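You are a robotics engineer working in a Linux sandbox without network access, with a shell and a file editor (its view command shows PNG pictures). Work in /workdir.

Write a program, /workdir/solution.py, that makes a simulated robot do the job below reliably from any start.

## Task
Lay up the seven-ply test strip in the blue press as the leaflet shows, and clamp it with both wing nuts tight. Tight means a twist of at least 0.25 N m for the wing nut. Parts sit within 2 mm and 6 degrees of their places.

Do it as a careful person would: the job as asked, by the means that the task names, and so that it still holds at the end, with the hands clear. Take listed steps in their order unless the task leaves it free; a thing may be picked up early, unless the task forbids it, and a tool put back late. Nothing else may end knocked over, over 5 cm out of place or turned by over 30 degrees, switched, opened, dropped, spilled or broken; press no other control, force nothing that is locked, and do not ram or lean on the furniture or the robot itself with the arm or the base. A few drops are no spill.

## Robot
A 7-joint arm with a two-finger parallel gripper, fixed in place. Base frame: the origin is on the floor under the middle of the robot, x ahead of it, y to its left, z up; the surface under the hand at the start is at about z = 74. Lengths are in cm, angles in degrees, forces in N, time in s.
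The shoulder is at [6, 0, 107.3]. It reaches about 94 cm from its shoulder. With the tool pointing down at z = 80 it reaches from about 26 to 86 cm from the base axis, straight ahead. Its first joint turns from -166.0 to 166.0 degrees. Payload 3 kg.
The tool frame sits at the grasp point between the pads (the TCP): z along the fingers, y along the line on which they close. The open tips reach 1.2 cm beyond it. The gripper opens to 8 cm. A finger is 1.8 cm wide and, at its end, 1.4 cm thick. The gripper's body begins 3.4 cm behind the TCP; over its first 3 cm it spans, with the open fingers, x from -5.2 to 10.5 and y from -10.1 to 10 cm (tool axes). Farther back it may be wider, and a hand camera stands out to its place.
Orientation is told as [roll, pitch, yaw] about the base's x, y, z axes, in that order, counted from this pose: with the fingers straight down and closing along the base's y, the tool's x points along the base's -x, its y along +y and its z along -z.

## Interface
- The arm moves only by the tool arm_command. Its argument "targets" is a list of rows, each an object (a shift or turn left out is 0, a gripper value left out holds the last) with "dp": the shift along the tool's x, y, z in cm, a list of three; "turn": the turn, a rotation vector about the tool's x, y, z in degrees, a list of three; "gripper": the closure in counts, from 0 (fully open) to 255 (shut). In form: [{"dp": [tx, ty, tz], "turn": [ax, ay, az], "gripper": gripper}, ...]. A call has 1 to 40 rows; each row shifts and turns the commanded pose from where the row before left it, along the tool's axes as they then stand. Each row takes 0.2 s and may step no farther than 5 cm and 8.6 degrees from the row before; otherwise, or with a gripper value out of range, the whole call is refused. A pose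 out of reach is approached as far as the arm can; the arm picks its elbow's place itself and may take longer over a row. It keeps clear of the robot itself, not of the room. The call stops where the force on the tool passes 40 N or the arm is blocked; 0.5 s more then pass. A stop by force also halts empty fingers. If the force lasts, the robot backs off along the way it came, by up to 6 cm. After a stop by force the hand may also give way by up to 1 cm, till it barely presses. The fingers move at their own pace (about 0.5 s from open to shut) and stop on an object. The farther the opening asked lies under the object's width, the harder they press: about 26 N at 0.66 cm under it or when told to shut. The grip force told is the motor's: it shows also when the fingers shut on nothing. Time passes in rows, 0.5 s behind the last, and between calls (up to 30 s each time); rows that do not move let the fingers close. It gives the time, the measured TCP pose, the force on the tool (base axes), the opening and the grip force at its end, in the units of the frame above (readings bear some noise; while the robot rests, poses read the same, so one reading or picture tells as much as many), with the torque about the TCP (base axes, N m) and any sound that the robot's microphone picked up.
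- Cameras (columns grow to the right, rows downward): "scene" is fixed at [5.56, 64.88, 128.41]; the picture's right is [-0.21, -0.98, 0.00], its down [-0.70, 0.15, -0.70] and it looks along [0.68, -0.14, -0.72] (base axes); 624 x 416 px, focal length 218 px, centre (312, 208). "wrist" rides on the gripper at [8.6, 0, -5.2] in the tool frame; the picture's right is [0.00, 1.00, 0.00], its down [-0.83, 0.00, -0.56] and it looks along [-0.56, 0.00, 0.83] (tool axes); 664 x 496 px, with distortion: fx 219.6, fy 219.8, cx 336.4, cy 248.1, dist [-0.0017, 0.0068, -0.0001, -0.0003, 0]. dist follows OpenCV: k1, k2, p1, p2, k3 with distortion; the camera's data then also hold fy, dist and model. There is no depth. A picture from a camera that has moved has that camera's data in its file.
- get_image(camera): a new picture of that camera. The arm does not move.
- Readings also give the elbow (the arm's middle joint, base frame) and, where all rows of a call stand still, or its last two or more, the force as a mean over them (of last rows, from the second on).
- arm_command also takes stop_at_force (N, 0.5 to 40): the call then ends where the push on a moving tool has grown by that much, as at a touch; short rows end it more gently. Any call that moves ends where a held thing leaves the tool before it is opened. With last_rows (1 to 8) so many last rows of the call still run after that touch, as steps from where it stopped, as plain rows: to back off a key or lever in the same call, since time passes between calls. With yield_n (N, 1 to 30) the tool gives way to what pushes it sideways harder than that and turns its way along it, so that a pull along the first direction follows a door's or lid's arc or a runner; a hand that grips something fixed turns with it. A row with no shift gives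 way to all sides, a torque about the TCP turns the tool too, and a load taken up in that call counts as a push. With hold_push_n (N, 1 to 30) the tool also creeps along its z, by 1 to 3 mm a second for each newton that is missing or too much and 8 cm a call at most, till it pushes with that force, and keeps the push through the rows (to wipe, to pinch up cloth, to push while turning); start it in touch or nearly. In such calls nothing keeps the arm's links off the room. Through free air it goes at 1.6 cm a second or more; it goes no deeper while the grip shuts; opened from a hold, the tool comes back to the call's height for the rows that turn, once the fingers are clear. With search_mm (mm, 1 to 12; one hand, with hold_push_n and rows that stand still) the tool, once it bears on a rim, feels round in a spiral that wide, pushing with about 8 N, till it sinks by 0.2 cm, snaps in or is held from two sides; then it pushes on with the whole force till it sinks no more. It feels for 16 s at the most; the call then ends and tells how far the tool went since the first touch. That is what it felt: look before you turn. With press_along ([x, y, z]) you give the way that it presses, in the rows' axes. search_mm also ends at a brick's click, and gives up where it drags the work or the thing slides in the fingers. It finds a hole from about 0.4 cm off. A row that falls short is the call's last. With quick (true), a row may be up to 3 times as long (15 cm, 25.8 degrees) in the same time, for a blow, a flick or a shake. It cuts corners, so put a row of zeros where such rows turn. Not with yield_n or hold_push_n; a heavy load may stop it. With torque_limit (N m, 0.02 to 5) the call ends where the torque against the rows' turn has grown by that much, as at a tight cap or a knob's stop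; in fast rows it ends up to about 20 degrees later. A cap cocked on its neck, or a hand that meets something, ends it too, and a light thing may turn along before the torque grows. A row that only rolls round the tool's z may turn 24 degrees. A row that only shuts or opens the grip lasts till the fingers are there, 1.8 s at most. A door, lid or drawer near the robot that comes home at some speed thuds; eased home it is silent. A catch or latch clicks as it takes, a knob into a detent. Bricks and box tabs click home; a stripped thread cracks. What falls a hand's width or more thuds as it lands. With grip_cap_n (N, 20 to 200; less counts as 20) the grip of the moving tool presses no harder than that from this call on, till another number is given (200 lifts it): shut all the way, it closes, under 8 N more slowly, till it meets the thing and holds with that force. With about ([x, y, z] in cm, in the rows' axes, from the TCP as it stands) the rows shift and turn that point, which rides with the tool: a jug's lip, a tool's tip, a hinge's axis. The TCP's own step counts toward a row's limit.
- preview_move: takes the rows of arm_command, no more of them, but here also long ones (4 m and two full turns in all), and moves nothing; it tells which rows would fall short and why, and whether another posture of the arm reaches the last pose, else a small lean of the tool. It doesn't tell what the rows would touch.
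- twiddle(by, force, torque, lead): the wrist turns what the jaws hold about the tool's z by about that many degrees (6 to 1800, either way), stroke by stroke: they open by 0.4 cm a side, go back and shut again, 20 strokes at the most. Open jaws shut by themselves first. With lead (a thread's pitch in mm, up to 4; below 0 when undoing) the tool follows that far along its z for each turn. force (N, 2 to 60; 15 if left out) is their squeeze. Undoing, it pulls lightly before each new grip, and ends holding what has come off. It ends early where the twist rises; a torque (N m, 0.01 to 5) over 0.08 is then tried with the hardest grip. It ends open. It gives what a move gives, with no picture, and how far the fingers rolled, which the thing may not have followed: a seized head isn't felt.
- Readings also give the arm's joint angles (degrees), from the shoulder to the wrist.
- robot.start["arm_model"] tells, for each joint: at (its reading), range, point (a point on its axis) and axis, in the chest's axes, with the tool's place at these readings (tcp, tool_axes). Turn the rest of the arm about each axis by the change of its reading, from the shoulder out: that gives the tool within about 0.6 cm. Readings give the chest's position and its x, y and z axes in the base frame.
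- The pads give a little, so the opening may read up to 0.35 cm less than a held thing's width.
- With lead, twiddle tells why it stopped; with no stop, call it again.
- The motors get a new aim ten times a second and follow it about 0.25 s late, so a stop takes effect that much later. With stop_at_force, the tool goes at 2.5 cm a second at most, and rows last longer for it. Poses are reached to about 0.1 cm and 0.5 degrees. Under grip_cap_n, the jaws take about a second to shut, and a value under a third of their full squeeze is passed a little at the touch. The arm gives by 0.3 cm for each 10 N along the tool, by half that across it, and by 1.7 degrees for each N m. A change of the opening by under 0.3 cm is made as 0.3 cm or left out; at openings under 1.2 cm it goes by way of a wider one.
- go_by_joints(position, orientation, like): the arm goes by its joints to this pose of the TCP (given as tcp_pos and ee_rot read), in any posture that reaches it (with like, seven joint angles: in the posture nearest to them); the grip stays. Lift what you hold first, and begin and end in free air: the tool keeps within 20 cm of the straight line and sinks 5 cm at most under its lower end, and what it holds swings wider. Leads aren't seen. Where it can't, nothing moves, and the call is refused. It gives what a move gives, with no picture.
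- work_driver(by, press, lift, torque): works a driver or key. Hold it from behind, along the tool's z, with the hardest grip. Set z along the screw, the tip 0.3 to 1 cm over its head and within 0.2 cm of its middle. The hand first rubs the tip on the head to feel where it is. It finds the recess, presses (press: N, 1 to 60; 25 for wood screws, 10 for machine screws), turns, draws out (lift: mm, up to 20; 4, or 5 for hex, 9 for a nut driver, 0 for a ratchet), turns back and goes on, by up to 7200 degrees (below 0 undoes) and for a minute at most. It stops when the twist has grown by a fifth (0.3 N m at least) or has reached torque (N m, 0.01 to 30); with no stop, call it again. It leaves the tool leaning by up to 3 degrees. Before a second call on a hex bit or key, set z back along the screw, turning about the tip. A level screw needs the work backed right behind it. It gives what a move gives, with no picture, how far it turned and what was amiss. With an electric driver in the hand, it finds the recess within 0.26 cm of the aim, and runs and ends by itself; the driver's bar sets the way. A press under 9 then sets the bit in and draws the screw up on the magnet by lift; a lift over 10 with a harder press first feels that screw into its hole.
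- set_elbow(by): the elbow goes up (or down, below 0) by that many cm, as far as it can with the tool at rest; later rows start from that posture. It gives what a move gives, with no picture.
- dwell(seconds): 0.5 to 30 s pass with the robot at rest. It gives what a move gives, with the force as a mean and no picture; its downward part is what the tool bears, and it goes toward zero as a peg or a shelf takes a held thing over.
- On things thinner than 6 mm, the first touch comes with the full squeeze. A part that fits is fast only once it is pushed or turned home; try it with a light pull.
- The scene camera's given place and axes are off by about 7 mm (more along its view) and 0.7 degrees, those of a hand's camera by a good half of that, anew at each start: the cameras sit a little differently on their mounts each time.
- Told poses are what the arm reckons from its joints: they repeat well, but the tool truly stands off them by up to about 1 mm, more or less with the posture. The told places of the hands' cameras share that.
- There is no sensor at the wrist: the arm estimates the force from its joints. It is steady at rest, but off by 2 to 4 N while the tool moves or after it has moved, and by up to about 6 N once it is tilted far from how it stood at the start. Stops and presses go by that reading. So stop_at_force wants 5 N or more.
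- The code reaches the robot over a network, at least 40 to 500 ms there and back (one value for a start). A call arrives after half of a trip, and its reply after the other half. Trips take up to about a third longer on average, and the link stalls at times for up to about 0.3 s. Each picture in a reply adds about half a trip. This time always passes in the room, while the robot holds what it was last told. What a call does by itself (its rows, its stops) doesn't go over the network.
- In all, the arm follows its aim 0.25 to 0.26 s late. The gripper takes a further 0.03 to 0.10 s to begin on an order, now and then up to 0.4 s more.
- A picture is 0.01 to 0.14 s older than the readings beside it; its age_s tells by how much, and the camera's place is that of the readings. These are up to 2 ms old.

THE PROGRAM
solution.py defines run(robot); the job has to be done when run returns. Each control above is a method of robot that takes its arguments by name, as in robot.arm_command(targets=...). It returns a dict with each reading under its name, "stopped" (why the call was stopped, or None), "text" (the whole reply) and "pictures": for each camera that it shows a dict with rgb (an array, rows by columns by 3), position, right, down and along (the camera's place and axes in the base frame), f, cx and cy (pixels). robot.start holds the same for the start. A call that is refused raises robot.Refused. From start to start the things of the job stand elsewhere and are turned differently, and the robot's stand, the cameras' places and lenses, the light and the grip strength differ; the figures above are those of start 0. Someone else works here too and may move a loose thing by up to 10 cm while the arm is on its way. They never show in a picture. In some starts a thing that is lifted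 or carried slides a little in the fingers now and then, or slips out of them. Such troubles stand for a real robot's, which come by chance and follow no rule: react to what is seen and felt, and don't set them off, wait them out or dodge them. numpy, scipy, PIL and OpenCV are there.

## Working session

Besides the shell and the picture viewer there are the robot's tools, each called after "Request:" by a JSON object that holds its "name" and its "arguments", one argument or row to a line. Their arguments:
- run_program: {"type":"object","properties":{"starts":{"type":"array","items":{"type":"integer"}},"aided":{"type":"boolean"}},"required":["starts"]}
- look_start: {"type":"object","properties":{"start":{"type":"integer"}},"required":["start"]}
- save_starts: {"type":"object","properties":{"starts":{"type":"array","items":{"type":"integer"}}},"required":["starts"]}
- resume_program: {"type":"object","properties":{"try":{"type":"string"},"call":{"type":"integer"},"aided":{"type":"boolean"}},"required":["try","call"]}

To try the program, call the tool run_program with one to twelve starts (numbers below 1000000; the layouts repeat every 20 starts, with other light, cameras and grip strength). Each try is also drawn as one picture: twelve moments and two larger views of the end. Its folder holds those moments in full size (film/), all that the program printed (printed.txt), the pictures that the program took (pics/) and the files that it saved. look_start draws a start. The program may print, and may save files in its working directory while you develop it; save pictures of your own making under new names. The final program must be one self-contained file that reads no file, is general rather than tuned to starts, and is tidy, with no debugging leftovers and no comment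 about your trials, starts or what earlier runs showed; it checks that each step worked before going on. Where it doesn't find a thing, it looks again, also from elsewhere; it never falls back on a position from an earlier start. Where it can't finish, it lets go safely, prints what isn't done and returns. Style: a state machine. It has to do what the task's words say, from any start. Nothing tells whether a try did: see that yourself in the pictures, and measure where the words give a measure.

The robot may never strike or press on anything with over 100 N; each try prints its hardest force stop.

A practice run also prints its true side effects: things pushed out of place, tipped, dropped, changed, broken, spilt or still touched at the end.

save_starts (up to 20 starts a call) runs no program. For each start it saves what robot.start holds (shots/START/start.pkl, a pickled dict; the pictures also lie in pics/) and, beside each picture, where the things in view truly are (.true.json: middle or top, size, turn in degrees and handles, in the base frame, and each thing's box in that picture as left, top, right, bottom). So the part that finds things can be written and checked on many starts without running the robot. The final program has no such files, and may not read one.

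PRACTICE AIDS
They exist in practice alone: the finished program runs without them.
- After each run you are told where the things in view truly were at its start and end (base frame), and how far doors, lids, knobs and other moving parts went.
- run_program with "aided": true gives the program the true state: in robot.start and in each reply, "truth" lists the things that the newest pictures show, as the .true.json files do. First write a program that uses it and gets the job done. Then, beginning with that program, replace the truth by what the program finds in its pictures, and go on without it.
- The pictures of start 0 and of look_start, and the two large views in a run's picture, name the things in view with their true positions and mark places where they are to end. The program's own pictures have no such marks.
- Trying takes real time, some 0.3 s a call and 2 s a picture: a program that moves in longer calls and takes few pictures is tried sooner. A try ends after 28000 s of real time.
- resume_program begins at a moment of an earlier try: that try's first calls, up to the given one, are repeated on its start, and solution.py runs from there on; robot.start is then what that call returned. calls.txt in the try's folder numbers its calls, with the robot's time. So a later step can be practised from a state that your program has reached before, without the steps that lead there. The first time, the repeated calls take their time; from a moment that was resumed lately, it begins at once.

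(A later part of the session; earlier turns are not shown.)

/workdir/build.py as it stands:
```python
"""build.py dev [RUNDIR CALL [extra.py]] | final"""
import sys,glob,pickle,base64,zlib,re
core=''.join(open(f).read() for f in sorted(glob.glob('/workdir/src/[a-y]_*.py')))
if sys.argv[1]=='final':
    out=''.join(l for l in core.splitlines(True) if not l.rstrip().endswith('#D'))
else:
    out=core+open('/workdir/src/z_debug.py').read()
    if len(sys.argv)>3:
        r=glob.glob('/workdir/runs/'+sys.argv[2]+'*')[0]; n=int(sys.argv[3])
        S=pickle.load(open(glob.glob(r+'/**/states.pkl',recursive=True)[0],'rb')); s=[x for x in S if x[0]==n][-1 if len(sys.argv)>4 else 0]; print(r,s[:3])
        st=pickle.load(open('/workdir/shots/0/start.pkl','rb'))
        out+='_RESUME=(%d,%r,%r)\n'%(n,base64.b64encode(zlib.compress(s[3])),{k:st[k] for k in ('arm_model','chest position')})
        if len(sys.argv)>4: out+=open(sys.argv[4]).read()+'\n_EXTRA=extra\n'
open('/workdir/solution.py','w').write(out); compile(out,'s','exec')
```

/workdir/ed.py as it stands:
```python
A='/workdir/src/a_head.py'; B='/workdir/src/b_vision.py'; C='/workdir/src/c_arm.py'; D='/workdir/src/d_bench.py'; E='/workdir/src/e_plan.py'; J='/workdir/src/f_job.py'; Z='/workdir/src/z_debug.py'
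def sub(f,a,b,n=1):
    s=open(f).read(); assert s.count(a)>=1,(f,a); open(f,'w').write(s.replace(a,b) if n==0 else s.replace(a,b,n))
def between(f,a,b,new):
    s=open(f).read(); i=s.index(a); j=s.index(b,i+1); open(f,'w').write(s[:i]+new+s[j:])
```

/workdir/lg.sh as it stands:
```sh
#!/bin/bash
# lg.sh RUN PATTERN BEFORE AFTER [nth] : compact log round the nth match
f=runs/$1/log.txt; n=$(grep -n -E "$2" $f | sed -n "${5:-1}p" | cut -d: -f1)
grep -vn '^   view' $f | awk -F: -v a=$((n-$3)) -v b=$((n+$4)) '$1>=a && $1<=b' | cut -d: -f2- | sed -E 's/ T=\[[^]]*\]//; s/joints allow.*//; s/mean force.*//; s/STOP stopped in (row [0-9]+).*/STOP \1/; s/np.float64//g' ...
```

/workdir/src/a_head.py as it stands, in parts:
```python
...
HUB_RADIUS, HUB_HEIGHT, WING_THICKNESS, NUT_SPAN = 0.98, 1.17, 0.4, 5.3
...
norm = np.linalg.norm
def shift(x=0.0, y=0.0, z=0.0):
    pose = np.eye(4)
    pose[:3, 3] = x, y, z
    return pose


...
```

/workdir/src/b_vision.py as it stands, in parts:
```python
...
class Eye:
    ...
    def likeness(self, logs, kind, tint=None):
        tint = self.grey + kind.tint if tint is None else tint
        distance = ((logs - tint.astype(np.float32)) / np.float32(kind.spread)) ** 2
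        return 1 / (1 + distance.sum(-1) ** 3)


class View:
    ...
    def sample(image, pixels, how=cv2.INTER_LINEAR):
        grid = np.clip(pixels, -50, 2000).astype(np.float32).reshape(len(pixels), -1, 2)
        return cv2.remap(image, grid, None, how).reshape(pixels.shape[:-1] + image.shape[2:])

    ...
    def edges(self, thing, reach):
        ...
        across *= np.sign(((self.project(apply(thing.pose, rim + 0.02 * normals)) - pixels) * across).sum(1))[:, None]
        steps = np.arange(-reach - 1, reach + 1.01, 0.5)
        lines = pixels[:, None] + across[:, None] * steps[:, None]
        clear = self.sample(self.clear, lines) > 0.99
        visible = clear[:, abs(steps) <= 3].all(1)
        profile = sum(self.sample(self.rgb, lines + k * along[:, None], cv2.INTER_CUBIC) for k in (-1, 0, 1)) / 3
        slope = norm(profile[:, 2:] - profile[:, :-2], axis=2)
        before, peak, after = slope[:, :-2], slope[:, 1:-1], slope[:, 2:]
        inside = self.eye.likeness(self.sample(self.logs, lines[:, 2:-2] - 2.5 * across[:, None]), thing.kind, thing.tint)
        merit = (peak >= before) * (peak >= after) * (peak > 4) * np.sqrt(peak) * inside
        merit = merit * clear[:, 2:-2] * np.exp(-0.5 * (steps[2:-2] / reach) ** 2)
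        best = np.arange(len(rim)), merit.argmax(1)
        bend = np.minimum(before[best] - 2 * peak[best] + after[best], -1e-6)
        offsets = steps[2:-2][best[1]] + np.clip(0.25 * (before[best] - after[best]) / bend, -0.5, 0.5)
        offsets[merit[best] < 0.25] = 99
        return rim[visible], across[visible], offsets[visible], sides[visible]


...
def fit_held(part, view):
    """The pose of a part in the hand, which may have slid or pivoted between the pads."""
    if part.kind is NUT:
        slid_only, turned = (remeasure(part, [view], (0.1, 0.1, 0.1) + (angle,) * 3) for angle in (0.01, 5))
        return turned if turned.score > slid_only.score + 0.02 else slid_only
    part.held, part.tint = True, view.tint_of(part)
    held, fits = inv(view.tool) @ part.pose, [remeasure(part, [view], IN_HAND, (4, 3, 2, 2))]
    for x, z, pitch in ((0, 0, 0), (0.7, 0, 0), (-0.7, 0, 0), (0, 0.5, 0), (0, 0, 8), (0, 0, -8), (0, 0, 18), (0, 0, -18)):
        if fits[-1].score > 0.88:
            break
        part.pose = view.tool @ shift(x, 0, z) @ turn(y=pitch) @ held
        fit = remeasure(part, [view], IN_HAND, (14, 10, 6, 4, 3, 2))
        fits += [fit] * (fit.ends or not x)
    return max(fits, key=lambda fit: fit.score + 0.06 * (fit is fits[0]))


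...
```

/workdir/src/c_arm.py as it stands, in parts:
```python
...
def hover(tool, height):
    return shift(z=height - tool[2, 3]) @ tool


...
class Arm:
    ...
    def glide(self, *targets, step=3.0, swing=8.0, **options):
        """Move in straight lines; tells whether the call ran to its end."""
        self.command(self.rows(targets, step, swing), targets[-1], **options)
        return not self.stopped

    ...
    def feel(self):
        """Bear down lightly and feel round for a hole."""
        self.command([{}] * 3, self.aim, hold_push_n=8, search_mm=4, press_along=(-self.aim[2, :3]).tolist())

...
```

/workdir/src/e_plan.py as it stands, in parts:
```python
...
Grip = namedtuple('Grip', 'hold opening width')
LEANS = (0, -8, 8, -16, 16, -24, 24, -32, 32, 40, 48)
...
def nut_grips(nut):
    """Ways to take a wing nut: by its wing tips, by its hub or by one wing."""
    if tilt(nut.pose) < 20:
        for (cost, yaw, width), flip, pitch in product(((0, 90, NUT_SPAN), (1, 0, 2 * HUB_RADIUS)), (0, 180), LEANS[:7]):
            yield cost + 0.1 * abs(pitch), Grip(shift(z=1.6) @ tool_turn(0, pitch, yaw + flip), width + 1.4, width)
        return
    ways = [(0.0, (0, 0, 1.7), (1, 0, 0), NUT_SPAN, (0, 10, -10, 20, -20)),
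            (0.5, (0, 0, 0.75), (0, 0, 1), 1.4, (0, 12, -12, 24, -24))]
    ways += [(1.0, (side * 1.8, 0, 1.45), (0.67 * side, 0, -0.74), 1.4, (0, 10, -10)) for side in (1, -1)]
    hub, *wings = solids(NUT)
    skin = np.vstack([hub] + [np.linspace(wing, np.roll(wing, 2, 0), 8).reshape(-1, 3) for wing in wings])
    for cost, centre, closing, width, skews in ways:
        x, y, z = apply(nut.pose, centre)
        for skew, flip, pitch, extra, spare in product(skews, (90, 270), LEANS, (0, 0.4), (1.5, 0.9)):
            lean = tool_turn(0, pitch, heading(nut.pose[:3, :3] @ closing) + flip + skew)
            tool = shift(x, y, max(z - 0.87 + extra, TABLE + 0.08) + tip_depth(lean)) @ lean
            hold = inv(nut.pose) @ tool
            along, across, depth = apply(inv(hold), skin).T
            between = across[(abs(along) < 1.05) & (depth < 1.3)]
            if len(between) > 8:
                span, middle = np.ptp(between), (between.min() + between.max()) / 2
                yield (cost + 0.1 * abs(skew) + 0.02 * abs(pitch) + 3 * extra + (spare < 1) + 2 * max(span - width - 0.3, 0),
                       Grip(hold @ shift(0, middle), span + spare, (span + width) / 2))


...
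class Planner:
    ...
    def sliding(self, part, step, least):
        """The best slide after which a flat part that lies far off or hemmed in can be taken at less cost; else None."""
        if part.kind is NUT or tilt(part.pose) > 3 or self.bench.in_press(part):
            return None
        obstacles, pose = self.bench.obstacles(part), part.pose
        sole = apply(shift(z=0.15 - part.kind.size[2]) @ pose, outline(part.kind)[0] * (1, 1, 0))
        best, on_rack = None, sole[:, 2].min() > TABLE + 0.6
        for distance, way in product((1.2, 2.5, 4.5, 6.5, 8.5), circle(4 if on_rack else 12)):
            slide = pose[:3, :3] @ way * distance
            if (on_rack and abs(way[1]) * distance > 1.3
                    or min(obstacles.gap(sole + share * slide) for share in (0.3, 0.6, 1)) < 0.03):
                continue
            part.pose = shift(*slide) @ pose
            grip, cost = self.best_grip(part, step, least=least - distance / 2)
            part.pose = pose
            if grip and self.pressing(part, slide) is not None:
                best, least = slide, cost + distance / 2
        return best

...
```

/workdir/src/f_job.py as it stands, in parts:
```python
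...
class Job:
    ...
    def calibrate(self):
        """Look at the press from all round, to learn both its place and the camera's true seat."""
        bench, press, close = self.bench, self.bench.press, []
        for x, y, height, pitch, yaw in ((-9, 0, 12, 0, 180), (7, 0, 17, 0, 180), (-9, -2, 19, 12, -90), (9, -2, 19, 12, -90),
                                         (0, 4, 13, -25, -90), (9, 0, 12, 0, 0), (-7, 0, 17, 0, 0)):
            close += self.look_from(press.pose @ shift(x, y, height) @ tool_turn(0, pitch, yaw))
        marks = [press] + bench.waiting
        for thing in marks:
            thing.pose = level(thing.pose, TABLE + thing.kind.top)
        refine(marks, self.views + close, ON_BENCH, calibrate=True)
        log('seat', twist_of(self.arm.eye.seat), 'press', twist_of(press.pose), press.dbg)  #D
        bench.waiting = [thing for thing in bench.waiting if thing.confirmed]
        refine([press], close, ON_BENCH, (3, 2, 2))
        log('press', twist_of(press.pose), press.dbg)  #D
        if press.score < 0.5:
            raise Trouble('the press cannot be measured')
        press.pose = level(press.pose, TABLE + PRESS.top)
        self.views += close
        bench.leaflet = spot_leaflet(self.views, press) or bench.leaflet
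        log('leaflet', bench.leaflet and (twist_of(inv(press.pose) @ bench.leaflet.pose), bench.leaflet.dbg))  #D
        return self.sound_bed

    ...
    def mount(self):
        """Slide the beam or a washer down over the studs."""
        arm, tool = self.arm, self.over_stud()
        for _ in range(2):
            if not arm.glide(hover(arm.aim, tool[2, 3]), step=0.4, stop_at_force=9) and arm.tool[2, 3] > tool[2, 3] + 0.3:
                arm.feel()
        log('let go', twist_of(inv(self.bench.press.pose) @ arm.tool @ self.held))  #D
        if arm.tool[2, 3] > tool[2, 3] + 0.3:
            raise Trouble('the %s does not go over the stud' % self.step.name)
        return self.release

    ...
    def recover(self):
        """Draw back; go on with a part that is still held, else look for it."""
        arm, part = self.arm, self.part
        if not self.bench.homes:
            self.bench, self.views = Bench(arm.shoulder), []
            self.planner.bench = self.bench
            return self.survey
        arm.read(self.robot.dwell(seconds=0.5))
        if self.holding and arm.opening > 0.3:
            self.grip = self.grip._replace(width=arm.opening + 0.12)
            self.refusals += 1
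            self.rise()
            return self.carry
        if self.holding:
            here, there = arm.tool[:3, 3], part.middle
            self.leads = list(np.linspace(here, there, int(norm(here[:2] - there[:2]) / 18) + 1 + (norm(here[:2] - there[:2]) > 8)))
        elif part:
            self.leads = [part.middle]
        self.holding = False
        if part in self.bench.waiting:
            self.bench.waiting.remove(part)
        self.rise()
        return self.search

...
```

```bash
cd /workdir && cat > p.py <<'E'
from ed import *
sub(B,"""        inside = self.eye.likeness(self.sample(self.logs, lines[:, 2:-2] - 2.5 * across[:, None]), thing.kind, thing.tint)
        merit = (peak >= before) * (peak >= after) * (peak > 4) * np.sqrt(peak) * inside
""","""        inside = self.sample(self.logs, lines[:, 2:-2] - 2.5 * across[:, None])
        merit = (peak >= before) * (peak >= after) * (peak > 4) * np.sqrt(peak)
        merit = merit * self.eye.likeness(inside, thing.kind, thing.tint)
""")
sub(B,"""    for x, z, pitch in ((0, 0, 0), (0.7, 0, 0), (-0.7, 0, 0), (0, 0.5, 0), (0, 0, 8), (0, 0, -8), (0, 0, 18), (0, 0, -18)):
""","""    for x, z, pitch in ((0, 0, 0), (0.7, 0, 0), (-0.7, 0, 0), (0, 0.5, 0),
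                        (0, 0, 8), (0, 0, -8), (0, 0, 18), (0, 0, -18)):
""")
sub(E,"""        for (cost, yaw, width), flip, pitch in product(((0, 90, NUT_SPAN), (1, 0, 2 * HUB_RADIUS)), (0, 180), LEANS[:7]):
""","""        ways = (0, 90, NUT_SPAN), (1, 0, 2 * HUB_RADIUS)
        for (cost, yaw, width), flip, pitch in product(ways, (0, 180), LEANS[:7]):
""")
sub(E,"""                yield (cost + 0.1 * abs(skew) + 0.02 * abs(pitch) + 3 * extra + (spare < 1) + 2 * max(span - width - 0.3, 0),
                       Grip(hold @ shift(0, middle), span + spare, (span + width) / 2))
""","""                awkwardness = 0.1 * abs(skew) + 0.02 * abs(pitch) + 3 * extra + (spare < 1)
                yield (cost + awkwardness + 2 * max(span - width - 0.3, 0),
                       Grip(hold @ shift(0, middle), span + spare, (span + width) / 2))
""")
sub(E,'''"""The best slide after which a flat part that lies far off or hemmed in can be taken at less cost; else None."""''',
 '''"""The best slide after which a flat part that lies far off or hemmed in is easier to take; else None."""''')
sub(J,"""        for x, y, height, pitch, yaw in ((-9, 0, 12, 0, 180), (7, 0, 17, 0, 180), (-9, -2, 19, 12, -90), (9, -2, 19, 12, -90),
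                                         (0, 4, 13, -25, -90), (9, 0, 12, 0, 0), (-7, 0, 17, 0, 0)):
""","""        for x, y, height, pitch, yaw in ((-9, 0, 12, 0, 180), (7, 0, 17, 0, 180), (-9, -2, 19, 12, -90),
                                         (9, -2, 19, 12, -90), (0, 4, 13, -25, -90), (9, 0, 12, 0, 0),
                                         (-7, 0, 17, 0, 0)):
""")
sub(J,"""            if not arm.glide(hover(arm.aim, tool[2, 3]), step=0.4, stop_at_force=9) and arm.tool[2, 3] > tool[2, 3] + 0.3:
                arm.feel()
""","""            stopped = not arm.glide(hover(arm.aim, tool[2, 3]), step=0.4, stop_at_force=9)
            if stopped and arm.tool[2, 3] > tool[2, 3] + 0.3:
                arm.feel()
""")
sub(J,"""            self.leads = list(np.linspace(here, there, int(norm(here[:2] - there[:2]) / 18) + 1 + (norm(here[:2] - there[:2]) > 8)))
""","""            way = norm(here[:2] - there[:2])
            self.leads = list(np.linspace(here, there, int(way / 18) + 1 + (way > 8)))
""")
E
python p.py; awk 'length>120 && !/#D$/ {print FILENAME": "FNR": "length}' src/[a-y]_*.py; W=190 ./lg.sh 030_start110 'TROUBLE' 32 30 1; grep -c TROUBLE runs/030_start*/log.txt
```

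```text
   #387 arm t=841 p=[48.78, 40.89, 87.63] r=[-2.6, -2.4, 135.0] F=[-1.6, -0.4, 0.3] w=5.18 g=0  
== inspect [14 laid] after call 387 t=841 cpu=80
  placed clamp beam [ 0.02 -0.   -0.12  0.03 -0.13  0.1 ] [(12, 0.67), (39, 0.97), (0, 0), (39, 0.97), (28, 0.61)]
== tick_off [14 laid] after call 388 t=841 cpu=80
== choose [15 laid] after call 388 t=841 cpu=80
  grip washer 0.92 (array([  21.84,   78.75,   76.41,   11.16,    1.97, -159.65]), 4.199999999999999)
== approach [15 laid] after call 388 t=841 cpu=81
   #389 go_ t=847 p=[21.77, 78.73, 87.65] r=[0.3, 8.0, -159.8] F=[0.2, -1.0, -0.3] w=5.18 g=0  
   #390 arm t=848 p=[21.83, 78.74, 87.62] r=[0.2, 8.0, -159.9] F=[0.2, 0.0, 0.0] w=4.19 g=0  
  locate [21.81 78.84 76.08 -0.    0.    0.  ] 1.0 [(1, 1.0), (10, 1.0), (10, 1.0), (6, 1.0), (9, 1.0)]
   #392 arm t=850 p=[21.78, 78.85, 79.96] r=[0.2, 8.0, -159.9] F=[0.4, 0.3, 1.5] w=4.19 g=0  
  locate [21.81 78.86 76.07  0.14  0.2   0.  ] 1.0 [(1, 1.0), (20, 1.0), (20, 1.0), (11, 1.0), (19, 1.0)]
== grasp [15 laid] after call 393 t=850 cpu=82
   #394 arm t=854 p=[21.81, 78.88, 76.42] r=[0.2, 8.0, -159.9] F=[-0.8, -0.1, 1.8] w=4.19 g=0  
   #395 arm t=856 p=[21.82, 78.88, 76.43] r=[0.2, 8.0, -159.9] F=[-0.9, -0.2, 1.9] w=2.62 g=25  
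   #396 arm t=858 p=[21.76, 78.85, 87.51] r=[0.3, 7.9, -159.8] F=[0.3, 0.6, 1.0] w=2.62 g=25  
== carry [15 laid] after call 396 t=858 cpu=82
   #397 go_ t=861 p=[35.88, 53.88, 87.65] r=[0.2, 7.7, -174.9] F=[-0.3, 1.4, -0.2] w=2.62 g=25  
  in hand [-0.06 -0.06  0.02  0.38 -0.86  0.05] 1.0 [(12, 1.0), (2, 1.0), (7, 1.0), (3, 1.0), (13, 1.0)]
== mount [15 laid] after call 398 t=861 cpu=82
   #399 arm t=863 p=[35.92, 53.95, 84.83] r=[0.1, 9.1, -174.9] F=[-1.4, -0.5, 1.6] w=2.62 g=25  
   #400 arm t=865 p=[35.94, 53.97, 84.06] r=[0.0, 9.2, -174.9] F=[-1.4, -3.7, 8.5] w=2.59 g=26  
   #401 arm t=866 p=[35.95, 53.99, 84.06] r=[-0.1, 9.2, -175.0] F=[-0.9, -1.4, 8.5] w=2.59 g=25  
  let go [  13.83   -0.05    7.74   -0.14   -0.59 -149.99]
  TROUBLE the washer 1 does not go over the stud
== recover [15 laid] after call 401 t=866 cpu=82
   #402 dwe t=868 p=[35.96, 54.0, 84.05] r=[-0.1, 9.2, -175.0] F=[-1.0, -1.6, 8.6] w=2.59 g=25  
   #403 arm t=869 p=[35.96, 53.88, 87.58] r=[0.2, 9.1, -174.9] F=[-0.3, 0.7, 0.2] w=2.59 g=25  
== carry [15 laid] after call 403 t=869 cpu=82
   #404 go_ t=871 p=[35.96, 53.9, 87.59] r=[0.1, 9.1, -174.9] F=[-0.3, 0.7, 0.0] w=2.59 g=25  
  in hand [ 0.03 -0.04 -0.01  0.84 -2.27  0.12] 1.0 [(13, 1.0), (2, 1.0), (7, 1.0), (3, 1.0), (13, 1.0)]
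== mount [15 laid] after call 405 t=871 cpu=83
   #406 arm t=872 p=[35.88, 53.96, 84.81] r=[0.1, 11.3, -174.9] F=[-0.7, -1.5, 0.9] w=2.59 g=25  
   #407 arm t=874 p=[35.84, 53.94, 83.65] r=[0.2, 11.1, -174.9] F=[-3.0, -1.1, 1.0] w=2.59 g=25  
   #408 arm t=875 p=[35.84, 53.94, 83.64] r=[0.2, 11.2, -174.9] F=[-3.4, -1.0, 0.8] w=2.59 g=25  
  let go [  13.85    0.04    7.34   -0.07   -0.05 -149.95]
== release [15 laid] after call 408 t=875 cpu=83
   #409 arm t=877 p=[35.92, 53.9, 83.63] r=[0.2, 11.2, -174.9] F=[-1.8, -0.4, 0.9] w=3.70 g=0  
   #410 arm t=878 p=[35.91, 53.89, 87.63] r=[0.2, 11.2, -174.9] F=[-0.5, -0.7, 0.2] w=3.70 g=0  
== inspect [15 laid] after call 410 t=878 cpu=83
  placed washer 1 [ 0.02  0.02 -0.03 -0.01 -0.   -0.  ] [(0, 0), (10, 1.0), (10, 1.0), (5, 1.0), (9, 0.89)]
== tick_off [15 laid] after call 411 t=878 cpu=83
== choose [16 laid] after call 411 t=878 cpu=83
  grip washer 1.72 (array([ 17.86,  82.98,  76.47,   8.37, -14.51,  59.6 ]), 4.199999999999999)
== approach [16 laid] after call 411 t=878 cpu=84
   #412 go_ t=885 p=[17.87, 82.99, 87.58] r=[-0.2, -16.2, 60.2] F=[0.3, -1.0, 1.1] w=3.70 g=0  
   #413 arm t=886 p=[17.87, 82.99, 87.57] r=[-0.2, -16.2, 60.2] F=[0.2, -1.1, 1.2] w=4.21 g=0  
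  locate [17.91 83.08 76.03 -0.   -0.    0.  ] 1.0 [(10, 1.0), (9, 1.0), (0, 0), (5, 1.0), (9, 1.0)]
   #415 arm t=889 p=[17.86, 83.1, 79.97] r=[-0.2, -16.2, 60.2] F=[-0.4, 0.2, 1.3] w=4.21 g=0  
runs/030_start102/log.txt:0
runs/030_start107/log.txt:0
runs/030_start108/log.txt:0
runs/030_start110/log.txt:2
runs/030_start111/log.txt:1
runs/030_start112/log.txt:0
runs/030_start113/log.txt:6
runs/030_start115/log.txt:1
runs/030_start117/log.txt:0
runs/030_start118/log.txt:1
runs/030_start124/log.txt:14
runs/030_start136/log.txt:1
```

```bash
cd /workdir && cat > p.py <<'E'
from ed import *
sub(J,"""            stopped = not arm.glide(hover(arm.aim, tool[2, 3]), step=0.4, stop_at_force=9)
            if stopped and arm.tool[2, 3] > tool[2, 3] + 0.3:
""","""            arm.glide(hover(arm.aim, tool[2, 3]), step=0.4, stop_at_force=9)
            if arm.tool[2, 3] > tool[2, 3] + 0.3:
""")
E
python p.py; python build.py dev; cat src/z_debug.py | head -80
```

```text
# ---- development harness
import pickle as _pk, base64 as _b64, zlib as _zl, traceback as _tb, time as _tm
np.set_printoptions(precision=2, suppress=True, linewidth=200)
_LOG = []
def _w(*a):
    with open('log.txt', 'a') as f: print(*a, file=f)
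class _Spy:
    def __init__(s, r): s.r, s.n, s.start, s.Refused, s.t = r, 0, r.start, r.Refused, 0
    def __getattr__(s, k):
        f = getattr(s.r, k)
        def g(**kw):
            try: o = f(**kw)
            except s.Refused as e:
                _w('   #%d %s REFUSED %s' % (s.n + 1, k, e)); raise
            s.n += 1
            if k == 'get_image': _w('   #%d pic' % s.n)
            elif 'tcp_pos' in o:
                s.t = o['time_s']
                _w('   #%d %s t=%.0f p=%s r=%s F=%s T=%s w=%.2f g=%.0f %s %s' % (s.n, k[:3], o['time_s'], o['tcp_pos'], o['ee_rot'], o['wrist_force'], o['wrist_torque'], o['gripper_width'], o['grasp_force'], ('STOP ' + str(o['stopped'])) if o['stopped'] else '',
                   ' | '.join(l for l in o['text'].split('\n') if l.split(':')[0] not in ('time_s', 'tcp_pos', 'ee_rot', 'wrist_force', 'wrist_torque', 'gripper_width', 'grasp_force', 'joint angles', 'elbow', 'chest position', 'chest axes'))))
            return o
        return g
def _save(self, state):
    d = {k: v for k, v in self.__dict__.items() if k not in ('robot', 'arm', 'views', 'planner')}
    a = {k: v for k, v in self.arm.__dict__.items() if k not in ('robot', 'reply')}
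    import io
    class P(_pk.Pickler):
        def persistent_id(s, o):
            for k, v in (globals().items() if isinstance(o, (Kind, type)) else ()):
                if o is v and k[0] != '_': return k
    b = io.BytesIO(); P(b).dump((d, a, state.__name__))
    _LOG.append((self.robot.n, state.__name__, len(self.bench.laid), b.getvalue()))
    _pk.dump(_LOG, open('states.pkl', 'wb'))
def _restore(job, blob):
    import io
    class U(_pk.Unpickler):
        def persistent_load(s, k): return globals()[k]
    d, a, name = U(io.BytesIO(blob)).load()
    job.__dict__.update(d); job.arm.__dict__.update(a); job.planner.bench = job.bench; return name
def _mark(self, state):
    _w('== %s [%d laid] after call %d t=%.0f cpu=%.0f' % (state.__name__, len(self.bench.laid), self.robot.n, self.robot.t, _tm.process_time()))
    _save(self, state)
Job.mark = _mark
def log(*a):
    _w(' ', *a)
    if a[0] == 'TROUBLE': _TR.append(str(a[1])[:60])
_TR = []
STOP = False
_look = Arm.look
def _look2(self):
    v = _look(self); _w('   view', self.robot.n, np.round(self.tool[:3].ravel(), 4).tolist(), self.opening); return v
Arm.look = _look2
_RESUME = None
_EXTRA = None
def run(robot):
    spy = _Spy(robot)
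    try:
        if _RESUME:
            spy.n = _RESUME[0]; spy.start = dict(robot.start)
            for k, v in _RESUME[2].items(): spy.start.setdefault(k, v)
        job = Job(spy)
        if _RESUME:
            name = _restore(job, _zl.decompress(_b64.b64decode(_RESUME[1])))
            if _EXTRA: _EXTRA(job)
            else: job.run(getattr(job, name))
        else: job.run()
        print('laid', len(job.bench.laid), 't', spy.t, _TR)
    except Exception as e:
        _w(_tb.format_exc()); print('EXC', repr(e), 'laid', len(job.bench.laid), 't', spy.t)
```

Request:
{"name": "run_program", "arguments": {
  "starts": [204,216,209,224,200,201,202,203,205,206]
}}

```text
start 204: the program ran to its end; ended at 1660 s after 838 calls; force stops 0; side effects: none; picture: runs/032_start204/film.png
truly, at the start (base frame, cm): face veneer middle [66.5, 7.9, 75.9], turned -62.0 degrees; crossband middle [11.0, 62.1, 76.0], turned -51.0 degrees; crossband middle [17.1, 55.2, 76.0], turned -49.0 degrees; crossband middle [23.2, 48.3, 76.0], turned -50.0 degrees; core veneer middle [73.6, 12.0, 75.9], turned -60.0 degrees; crossband middle [17.3, 67.6, 76.0], turned -46.0 degrees; crossband middle [23.3, 60.7, 76.0], turned -48.0 degrees; crossband middle [29.4, 53.7, 76.0], turned -49.0 degrees; core veneer middle [88.0, 20.0, 75.9], turned -61.0 degrees; crossband middle [23.5, 73.1, 76.0], turned -51.0 degrees; crossband middle [29.6, 66.1, 76.0], turned -50.0 degrees; crossband middle [35.6, 59.2, 76.0], turned -47.0 degrees; face veneer middle [80.7, 16.2, 75.9], turned -61.0 degrees; pressure plate middle [36.3, 33.4, 74.5], turned -41.0 degrees; clamp beam middle [49.0, 33.1, 75.5], turned -51.0 degrees; thick washer middle [29.9, 82.2, 75.8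], turned -40.0 degrees
truly, at the end (base frame, cm): face veneer middle [56.2, 40.7, 75.9], turned -45.0 degrees; crossband middle [51.3, 45.7, 76.9], turned -45.0 degrees; crossband middle [51.2, 45.7, 77.6], turned -45.0 degrees; crossband middle [56.2, 40.8, 76.9], turned -45.0 degrees; core veneer middle [56.2, 40.7, 77.2], turned -45.0 degrees; crossband middle [56.2, 40.7, 77.6], turned -45.0 degrees; face veneer middle [56.2, 40.7, 77.9], turned -45.0 degrees; pressure plate middle [56.2, 40.7, 78.5], turned -45.0 degrees; clamp beam middle [56.3, 40.7, 80.5], turned -45.0 degrees; thick washer middle [46.5, 50.4, 82.3], turned -55.0 degrees; wing nut middle [46.5, 50.4, 83.7], turned 36.0 degrees; wide stick board middle [23.3, 60.7, 74.9], turned -49.0 degrees; nut board middle [37.5, 75.7, 74.8], turned -40.0 degrees; leaflet middle [77.4, 62.0, 87.3], turned -46.0 degrees
laid 19 t 1659.8 ['the move was stopped: stopped in row 6: the held thing left ', 'the move was stopped: stopped in row 5: the held thing left ', 'the move was stopped: stopped in row 6: the held thing left ']

start 216: the program ran to its end; ended at 1604 s after 803 calls; force stops 0; side effects: none; picture: runs/032_start216/film.png
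truly, at the start (base frame, cm): face veneer middle [53.4, -46.5, 75.9], turned -102.0 degrees; crossband middle [48.0, 31.0, 76.0], turned -90.0 degrees; crossband middle [48.4, 21.8, 76.0], turned -88.0 degrees; crossband middle [48.8, 12.6, 76.0], turned -89.0 degrees; core veneer middle [61.4, -47.9, 75.9], turned -100.0 degrees; crossband middle [56.3, 31.3, 76.0], turned -85.0 degrees; crossband middle [56.7, 22.1, 76.0], turned -87.0 degrees; crossband middle [57.1, 12.9, 76.0], turned -87.0 degrees; core veneer middle [77.5, -51.1, 75.9], turned -101.0 degrees; crossband middle [64.6, 31.7, 76.0], turned -90.0 degrees; crossband middle [65.0, 22.5, 76.0], turned -89.0 degrees; crossband middle [65.4, 13.3, 76.0], turned -86.0 degrees; face veneer middle [69.5, -49.3, 75.9], turned -101.0 degrees; pressure plate middle [49.2, -14.3, 74.5], turned -79.0 degrees; clamp beam middle [58.1, -10.7, 75.5], turned -89.0 degrees; thick washer middle [75.9, 27.4, 75.8], turned -94.0 degrees
truly, at the end (base frame, cm): face veneer middle [68.6, -15.9, 75.9], turned -90.0 degrees; crossband middle [68.6, -23.1, 76.3], turned 90.0 degrees; crossband middle [68.5, -8.9, 76.3], turned -90.0 degrees; core veneer middle [68.6, -16.0, 76.6], turned -90.0 degrees; crossband middle [68.5, -23.1, 76.9], turned 90.0 degrees; crossband middle [68.5, -15.9, 76.9], turned -90.0 degrees; crossband middle [68.5, -8.9, 76.9], turned -90.0 degrees; core veneer middle [68.6, -16.0, 77.2], turned -90.0 degrees; crossband middle [68.5, -23.1, 77.6], turned 90.0 degrees; crossband middle [68.5, -15.9, 77.6], turned -90.0 degrees; crossband middle [68.5, -8.9, 77.6], turned -90.0 degrees; face veneer middle [68.6, -16.0, 77.9], turned -90.0 degrees; pressure plate middle [68.5, -16.0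, 78.5], turned -90.0 degrees; clamp beam middle [68.5, -15.9, 80.5], turned -90.0 degrees; thick washer middle [68.5, -2.2, 82.2], turned -120.0 degrees; wing nut middle [68.5, -29.8, 83.7], turned -100.0 degrees
laid 19 t 1604.1 []

start 209: the program ran to its end; ended at 1668 s after 788 calls; force stops 1, the hardest at 43 N; side effects: none; picture: runs/032_start209/film.png
truly, at the start (base frame, cm): face veneer middle [66.6, 7.5, 75.9], turned -52.0 degrees; crossband middle [1.7, 54.7, 76.0], turned -43.0 degrees; crossband middle [8.7, 48.7, 76.0], turned -41.0 degrees; crossband middle [15.7, 42.8, 76.0], turned -42.0 degrees; core veneer middle [72.9, 12.8, 75.9], turned -50.0 degrees; crossband middle [7.0, 61.0, 76.0], turned -38.0 degrees; crossband middle [14.0, 55.0, 76.0], turned -40.0 degrees; crossband middle [21.0, 49.1, 76.0], turned -40.0 degrees; core veneer middle [85.7, 23.0, 75.9], turned -51.0 degrees; crossband middle [12.4, 67.3, 76.0], turned -43.0 degrees; crossband middle [19.4, 61.4, 76.0], turned -42.0 degrees; crossband middle [26.4, 55.4, 76.0], turned -39.0 degrees; face veneer middle [79.2, 18.1, 75.9], turned -51.0 degrees; pressure plate middle [57.6, 40.0, 74.5], turned -51.0 degrees; clamp beam middle [34.1, 27.3, 75.5], turned -58.0 degrees; thick washer middle [16.7, 76.0, 75.8], turned -44.0 degrees
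truly, at the end (base frame, cm): face veneer middle [45.7, 37.1, 75.9], turned -45.0 degrees; crossband middle [40.6, 42.2, 76.9], turned -45.0 degrees; crossband middle [45.6, 37.2, 76.3], turned -45.0 degrees; crossband middle [40.6, 42.2, 76.3], turned -45.0 degrees; core veneer middle [45.7, 37.1, 76.6], turned -45.0 degrees; crossband middle [40.6, 42.2, 77.6], turned -45.0 degrees; crossband middle [45.5, 37.2, 76.9], turned -45.0 degrees; crossband middle [50.6, 32.1, 76.3], turned 135.0 degrees; core veneer middle [45.7, 37.1, 77.2], turned -45.0 degrees; crossband middle [50.6, 32.1, 77.5], turned 135.0 degrees; crossband middle [45.5, 37.2, 77.6], turned -45.0 degrees; crossband middle [50.6, 32.1, 76.9], turned 135.0 degrees; face veneer middle [45.6, 37.1, 77.9], turned -45.0 degrees; pressure plate middle [45.7, 37.1, 78.5], turned -45.0 degrees; clamp beam middle [45.7, 37.1, 80.5], turned -45.0 degrees; thick washer middle [35.9, 46.9, 82.3], turned -59.0 degrees
laid 19 t 1667.4 ['the pressure plate does not go in', 'the move was stopped: stopped in row 3: the held thing left ']

start 224: the program ran to its end; ended at 1744 s after 832 calls; force stops 0; side effects: none; picture: runs/032_start224/film.png
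truly, at the start (base frame, cm): face veneer middle [66.5, 7.9, 75.9], turned -62.0 degrees; crossband middle [11.0, 62.1, 76.0], turned -51.0 degrees; crossband middle [17.1, 55.2, 76.0], turned -49.0 degrees; crossband middle [23.2, 48.3, 76.0], turned -50.0 degrees; core veneer middle [73.6, 12.0, 75.9], turned -60.0 degrees; crossband middle [17.3, 67.6, 76.0], turned -46.0 degrees; crossband middle [23.4, 60.7, 76.0], turned -48.0 degrees; crossband middle [29.4, 53.7, 76.0], turned -49.0 degrees; core veneer middle [88.0, 19.9, 75.9], turned -61.0 degrees; crossband middle [23.5, 73.0, 76.0], turned -51.0 degrees; crossband middle [29.6, 66.1, 76.0], turned -50.0 degrees; crossband middle [35.7, 59.2, 76.0], turned -47.0 degrees; face veneer middle [80.7, 16.2, 75.9], turned -61.0 degrees; pressure plate middle [36.4, 33.4, 74.5], turned -41.0 degrees; clamp beam middle [49.1, 33.1, 75.5], turned -51.0 degrees; wing nut middle [57.9, 55.3, 75.0], turned -97.0 degrees
truly, at the end (base frame, cm): face veneer middle [56.3, 40.7, 77.9], turned -45.0 degrees; pressure plate middle [56.2, 40.6, 78.5], turned -45.0 degrees; clamp beam middle [56.1, 40.7, 80.5], turned -45.0 degrees; thick washer middle [46.5, 50.4, 82.2], turned -51.0 degrees; wing nut middle [46.5, 50.4, 83.7], turned 20.0 degrees; wing nut middle [66.0, 30.9, 83.7], turned 71.0 degrees; wide stick board middle [23.4, 60.7, 74.9], turned -49.0 degrees; nut board middle [37.6, 75.7, 74.8], turned -40.0 degrees; leaflet middle [77.4, 62.0, 87.3], turned -46.0 degrees
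laid 19 t 1744.1 ['the move was stopped: the held thing left the tool; the comm']

start 200: the program ran to its end; ended at 1433 s after 709 calls; force stops 0; side effects: none; picture: runs/032_start200/film.png
truly, at the start (base frame, cm): face veneer middle [66.5, -4.2, 75.9], turned -51.0 degrees; crossband middle [10.2, 50.8, 76.0], turned -43.0 degrees; crossband middle [17.2, 44.8, 76.0], turned -41.0 degrees; crossband middle [24.2, 38.8, 76.0], turned -42.0 degrees; core veneer middle [72.7, 1.2, 75.9], turned -49.0 degrees; crossband middle [15.7, 57.1, 76.0], turned -38.0 degrees; crossband middle [22.6, 51.1, 76.0], turned -40.0 degrees; crossband middle [29.6, 45.0, 76.0], turned -41.0 degrees; core veneer middle [85.3, 11.7, 75.9], turned -50.0 degrees; crossband middle [21.1, 63.4, 76.0], turned -43.0 degrees; crossband middle [28.1, 57.3, 76.0], turned -42.0 degrees; crossband middle [35.0, 51.3, 76.0], turned -39.0 degrees; face veneer middle [78.8, 6.6, 75.9], turned -50.0 degrees; pressure plate middle [42.3, 21.0, 74.5], turned -39.0 degrees; clamp beam middle [45.4, 28.3, 75.5], turned -45.0 degrees; thick washer middle [28.2, 73.4, 75.8], turned -33.0 degrees
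truly, at the end (base frame, cm): face veneer middle [56.2, 33.7, 75.9], turned -45.0 degrees; crossband middle [56.2, 33.7, 76.3], turned -45.0 degrees; crossband middle [51.2, 38.6, 76.3], turned -45.0 degrees; core veneer middle [56.2, 33.7, 76.6], turned -45.0 degrees; crossband middle [61.2, 28.6, 76.9], turned 135.0 degrees; crossband middle [56.2, 33.7, 76.9], turned -45.0 degrees; crossband middle [51.2, 38.6, 76.9], turned -45.0 degrees; crossband middle [61.2, 28.6, 77.6], turned 135.0 degrees; crossband middle [56.1, 33.6, 77.5], turned -45.0 degrees; crossband middle [51.2, 38.6, 77.5], turned -45.0 degrees; face veneer middle [56.2, 33.6, 77.9], turned -45.0 degrees; pressure plate middle [56.2, 33.6, 78.5], turned -45.0 degrees; clamp beam middle [56.2, 33.6, 80.5], turned -45.0 degrees; thick washer middle [46.4, 43.4, 82.2], turned -49.0 degrees; wing nut middle [66.0, 23.8, 83.7], turned 126.0 degrees; wing nut middle [46.5, 43.3, 83.7], turned -48.0 degrees
laid 19 t 1432.9 []

start 201: the program ran to its end; ended at 1797 s after 783 calls; force stops 0; side effects: none; picture: runs/032_start201/film.png
truly, at the start (base frame, cm): face veneer middle [66.9, -2.8, 75.9], turned -34.0 degrees; crossband middle [6.1, 58.8, 76.0], turned -52.0 degrees; crossband middle [12.0, 51.8, 76.0], turned -50.0 degrees; crossband middle [18.0, 44.8, 76.0], turned -51.0 degrees; core veneer middle [71.3, 4.1, 75.9], turned -32.0 degrees; crossband middle [12.4, 64.2, 76.0], turned -47.0 degrees; crossband middle [18.3, 57.2, 76.0], turned -49.0 degrees; crossband middle [24.3, 50.2, 76.0], turned -49.0 degrees; core veneer middle [80.3, 17.8, 75.9], turned -33.0 degrees; crossband middle [18.7, 69.6, 76.0], turned -52.0 degrees; crossband middle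 [24.7, 62.6, 76.0], turned -51.0 degrees; crossband middle [30.6, 55.6, 76.0], turned -48.0 degrees; face veneer middle [75.6, 11.1, 75.9], turned -33.0 degrees; pressure plate middle [40.2, 23.2, 74.5], turned -44.0 degrees; clamp beam middle [45.9, 29.2, 75.5], turned -50.0 degrees; thick washer middle [25.3, 76.9, 75.8], turned -44.0 degrees
truly, at the end (base frame, cm): face veneer middle [52.8, 37.1, 75.9], turned -45.0 degrees; crossband middle [47.7, 42.2, 76.9], turned -45.0 degrees; crossband middle [47.7, 42.2, 76.3], turned -45.0 degrees; core veneer middle [52.7, 37.1, 76.6], turned -45.0 degrees; crossband middle [47.7, 42.1, 77.6], turned -45.0 degrees; crossband middle [52.6, 37.2, 76.9], turned -45.0 degrees; core veneer middle [52.7, 37.2, 77.2], turned -45.0 degrees; face veneer middle [52.7, 37.1, 77.9], turned -45.0 degrees; pressure plate middle [52.7, 37.2, 78.5], turned -45.0 degrees; clamp beam middle [52.6, 37.1, 80.5], turned -45.0 degrees; thick washer middle [42.9, 46.8, 82.3], turned -59.0 degrees; wing nut middle [62.4, 27.3, 83.7], turned 69.0 degrees; wing nut middle [42.9, 46.9, 83.8], turned 43.0 degrees; nut board middle [32.5, 70.0, 74.8], turned -44.0 degrees; wide stick board middle [18.3, 57.2, 74.9], turned -50.0 degrees; leaflet middle [74.7, 50.5, 87.3], turned -46.0 degrees
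laid 19 t 1797.1 []

start 202: the program ran to its end; ended at 1471 s after 750 calls; force stops 0; side effects: none; picture: runs/032_start202/film.png
truly, at the start (base frame, cm): face veneer middle [66.1, 3.9, 75.9], turned -49.0 degrees; crossband middle [9.0, 53.5, 76.0], turned -48.0 degrees; crossband middle [15.4, 47.0, 76.0], turned -45.0 degrees; crossband middle [21.9, 40.4, 76.0], turned -46.0 degrees; core veneer middle [72.1, 9.5, 75.9], turned -47.0 degrees; crossband middle [14.8, 59.3, 76.0], turned -43.0 degrees; crossband middle [21.3, 52.8, 76.0], turned -45.0 degrees; crossband middle [27.8, 46.3, 76.0], turned -45.0 degrees; core veneer middle [84.3, 20.4, 75.9], turned -48.0 degrees; crossband middle [20.7, 65.2, 76.0], turned -48.0 degrees; crossband middle [27.2, 58.7, 76.0], turned -47.0 degrees; crossband middle [33.7, 52.1, 76.0], turned -44.0 degrees; face veneer middle [78.0, 15.1, 75.9], turned -48.0 degrees; pressure plate middle [37.8, 25.7, 74.5], turned -48.0 degrees; clamp beam middle [47.1, 28.0, 75.5], turned -39.0 degrees; thick washer middle [22.5, 76.0, 75.8], turned -46.0 degrees
truly, at the end (base frame, cm): core veneer middle [52.7, 37.1, 76.6], turned -45.0 degrees; core veneer middle [52.7, 37.1, 77.2], turned -45.0 degrees; face veneer middle [52.7, 37.1, 77.9], turned -45.0 degrees; pressure plate middle [52.8, 37.1, 78.5], turned -45.0 degrees; clamp beam middle [52.8, 37.1, 80.5], turned -45.0 degrees; thick washer middle [42.9, 46.9, 82.2], turned -65.0 degrees; wing nut middle [42.9, 46.9, 83.7], turned 153.0 degrees; wide stick board middle [21.3, 52.8, 74.9], turned -45.0 degrees; nut board middle [29.4, 68.7, 74.8], turned -46.0 degrees; leaflet middle [77.0, 55.1, 87.3], turned -42.0 degrees
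laid 19 t 1470.6 []

start 203: the program ran to its end; ended at 1710 s after 738 calls; force stops 0; side effects: none; picture: runs/032_start203/film.png
truly, at the start (base frame, cm): face veneer middle [42.3, -40.4, 75.9], turned -86.0 degrees; crossband middle [37.4, 39.7, 76.0], turned -90.0 degrees; crossband middle [37.7, 30.6, 76.0], turned -88.0 degrees; crossband middle [38.1, 21.4, 76.0], turned -89.0 degrees; core veneer middle [50.4, -39.5, 75.9], turned -84.0 degrees; crossband middle [45.7, 40.0, 76.0], turned -86.0 degrees; crossband middle [46.0, 30.9, 76.0], turned -87.0 degrees; crossband middle [46.4, 21.7, 76.0], turned -88.0 degrees; core veneer middle [66.8, -38.1, 75.9], turned -85.0 degrees; crossband middle [54.0, 40.3, 76.0], turned -90.0 degrees; crossband middle [54.3, 31.1, 76.0], turned -89.0 degrees; crossband middle [54.6, 22.0, 76.0], turned -86.0 degrees; face veneer middle [58.6, -38.6, 75.9], turned -85.0 degrees; pressure plate middle [41.3, 1.5, 74.5], turned -90.0 degrees; clamp beam middle [49.2, -2.4, 75.5], turned -89.0 degrees; thick washer middle [77.3, 39.3, 75.8], turned -84.0 degrees
truly, at the end (base frame, cm): face veneer middle [58.5, -6.0, 77.9], turned -90.0 degrees; pressure plate middle [58.6, -6.1, 78.5], turned -90.0 degrees; clamp beam middle [58.6, -6.1, 80.5], turned -90.0 degrees; thick washer middle [58.6, 7.8, 82.2], turned -115.0 degrees; wing nut middle [58.5, 7.8, 83.7], turned -28.0 degrees; wing nut middle [58.5, -19.8, 83.7], turned 174.0 degrees; leaflet middle [85.9, -7.5, 87.3], turned -79.0 degrees; wide stick board middle [46.0, 30.9, 74.9], turned -88.0 degrees; nut board middle [78.3, 29.3, 74.8], turned -84.0 degrees
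laid 19 t 1709.5 []

start 205: the program ran to its end; ended at 1588 s after 708 calls; force stops 1, the hardest at 40 N; side effects: none; picture: runs/032_start205/film.png
truly, at the start (base frame, cm): face veneer middle [41.6, -32.9, 75.9], turned -74.0 degrees; crossband middle [33.8, 57.6, 76.0], turned -91.0 degrees; crossband middle [34.1, 48.4, 76.0], turned -89.0 degrees; crossband middle [34.3, 39.2, 76.0], turned -90.0 degrees; core veneer middle [49.4, -30.4, 75.9], turned -72.0 degrees; crossband middle [42.1, 57.8, 76.0], turned -86.0 degrees; crossband middle [42.4, 48.6, 76.0], turned -88.0 degrees; crossband middle [42.6, 39.4, 76.0], turned -88.0 degrees; core veneer middle [65.1, -25.7, 75.9], turned -73.0 degrees; crossband middle [50.4, 58.0, 76.0], turned -91.0 degrees; crossband middle [50.7, 48.8, 76.0], turned -90.0 degrees; crossband middle [50.9, 39.6, 76.0], turned -87.0 degrees; face veneer middle [57.2, -27.8, 75.9], turned -73.0 degrees; pressure plate middle [34.0, 3.0, 74.5], turned -98.0 degrees; clamp beam middle [43.3, 8.5, 75.5], turned -88.0 degrees; thick washer middle [62.4, 58.7, 75.8], turned -93.0 degrees
truly, at the end (base frame, cm): face veneer middle [53.5, 9.1, 77.9], turned -90.0 degrees; pressure plate middle [53.5, 9.0, 78.5], turned -90.0 degrees; clamp beam middle [53.6, 9.0, 80.5], turned -90.0 degrees; thick washer middle [53.6, 22.8, 82.2], turned -121.0 degrees; wing nut middle [53.5, 22.8, 83.7], turned 121.0 degrees; wing nut middle [53.5, -4.8, 83.7], turned 83.0 degrees; leaflet middle [83.7, 9.9, 87.3], turned -99.0 degrees; nut board middle [61.9, 48.8, 74.8], turned -93.0 degrees; wide stick board middle [42.4, 48.6, 74.9], turned -88.0 degrees
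laid 19 t 1587.8 ['the move was stopped: stopped in row 4: the force on the too']

start 206: the program ran to its end; ended at 1453 s after 737 calls; force stops 0; side effects: none; picture: runs/032_start206/film.png
truly, at the start (base frame, cm): face veneer middle [58.2, 3.5, 75.9], turned -71.0 degrees; crossband middle [-1.4, 59.3, 76.0], turned -52.0 degrees; crossband middle [4.7, 52.4, 76.0], turned -49.0 degrees; crossband middle [10.7, 45.4, 76.0], turned -50.0 degrees; core veneer middle [65.9, 6.4, 75.9], turned -69.0 degrees; crossband middle [4.9, 64.7, 76.0], turned -47.0 degrees; crossband middle [10.9, 57.8, 76.0], turned -49.0 degrees; crossband middle [17.0, 50.8, 76.0], turned -49.0 degrees; core veneer middle [81.3, 12.0, 75.9], turned -70.0 degrees; crossband middle [11.2, 70.2, 76.0], turned -52.0 degrees; crossband middle [17.2, 63.2, 76.0], turned -51.0 degrees; crossband middle [23.2, 56.3, 76.0], turned -47.0 degrees; face veneer middle [73.5, 9.4, 75.9], turned -70.0 degrees; pressure plate middle [27.8, 27.4, 74.5], turned -48.0 degrees; clamp beam middle [39.9, 27.4, 75.5], turned -40.0 degrees; thick washer middle [25.8, 74.9, 75.8], turned -48.0 degrees
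truly, at the end (base frame, cm): face veneer middle [45.7, 37.1, 75.9], turned -45.0 degrees; crossband middle [45.5, 37.2, 76.9], turned -45.0 degrees; crossband middle [45.6, 37.2, 76.3], turned -45.0 degrees; crossband middle [40.6, 42.1, 76.3], turned -45.0 degrees; core veneer middle [45.7, 37.1, 76.6], turned -45.0 degrees; crossband middle [40.6, 42.1, 77.6], turned -45.0 degrees; crossband middle [40.6, 42.1, 76.9], turned -45.0 degrees; crossband middle [50.7, 32.1, 76.3], turned 135.0 degrees; core veneer middle [45.7, 37.1, 77.2], turned -45.0 degrees; crossband middle [50.6, 32.1, 77.5], turned 135.0 degrees; crossband middle [45.5, 37.2, 77.6], turned -45.0 degrees; crossband middle [50.6, 32.1, 76.9], turned 135.0 degrees; face veneer middle [45.6, 37.1, 77.9], turned -45.0 degrees; pressure plate middle [45.7, 37.1, 78.5], turned -45.0 degrees; clamp beam middle [45.7, 37.1, 80.5], turned -45.0 degrees; thick washer middle [35.8, 46.8, 82.3], turned -63.0 degrees
laid 19 t 1453.0 []
```

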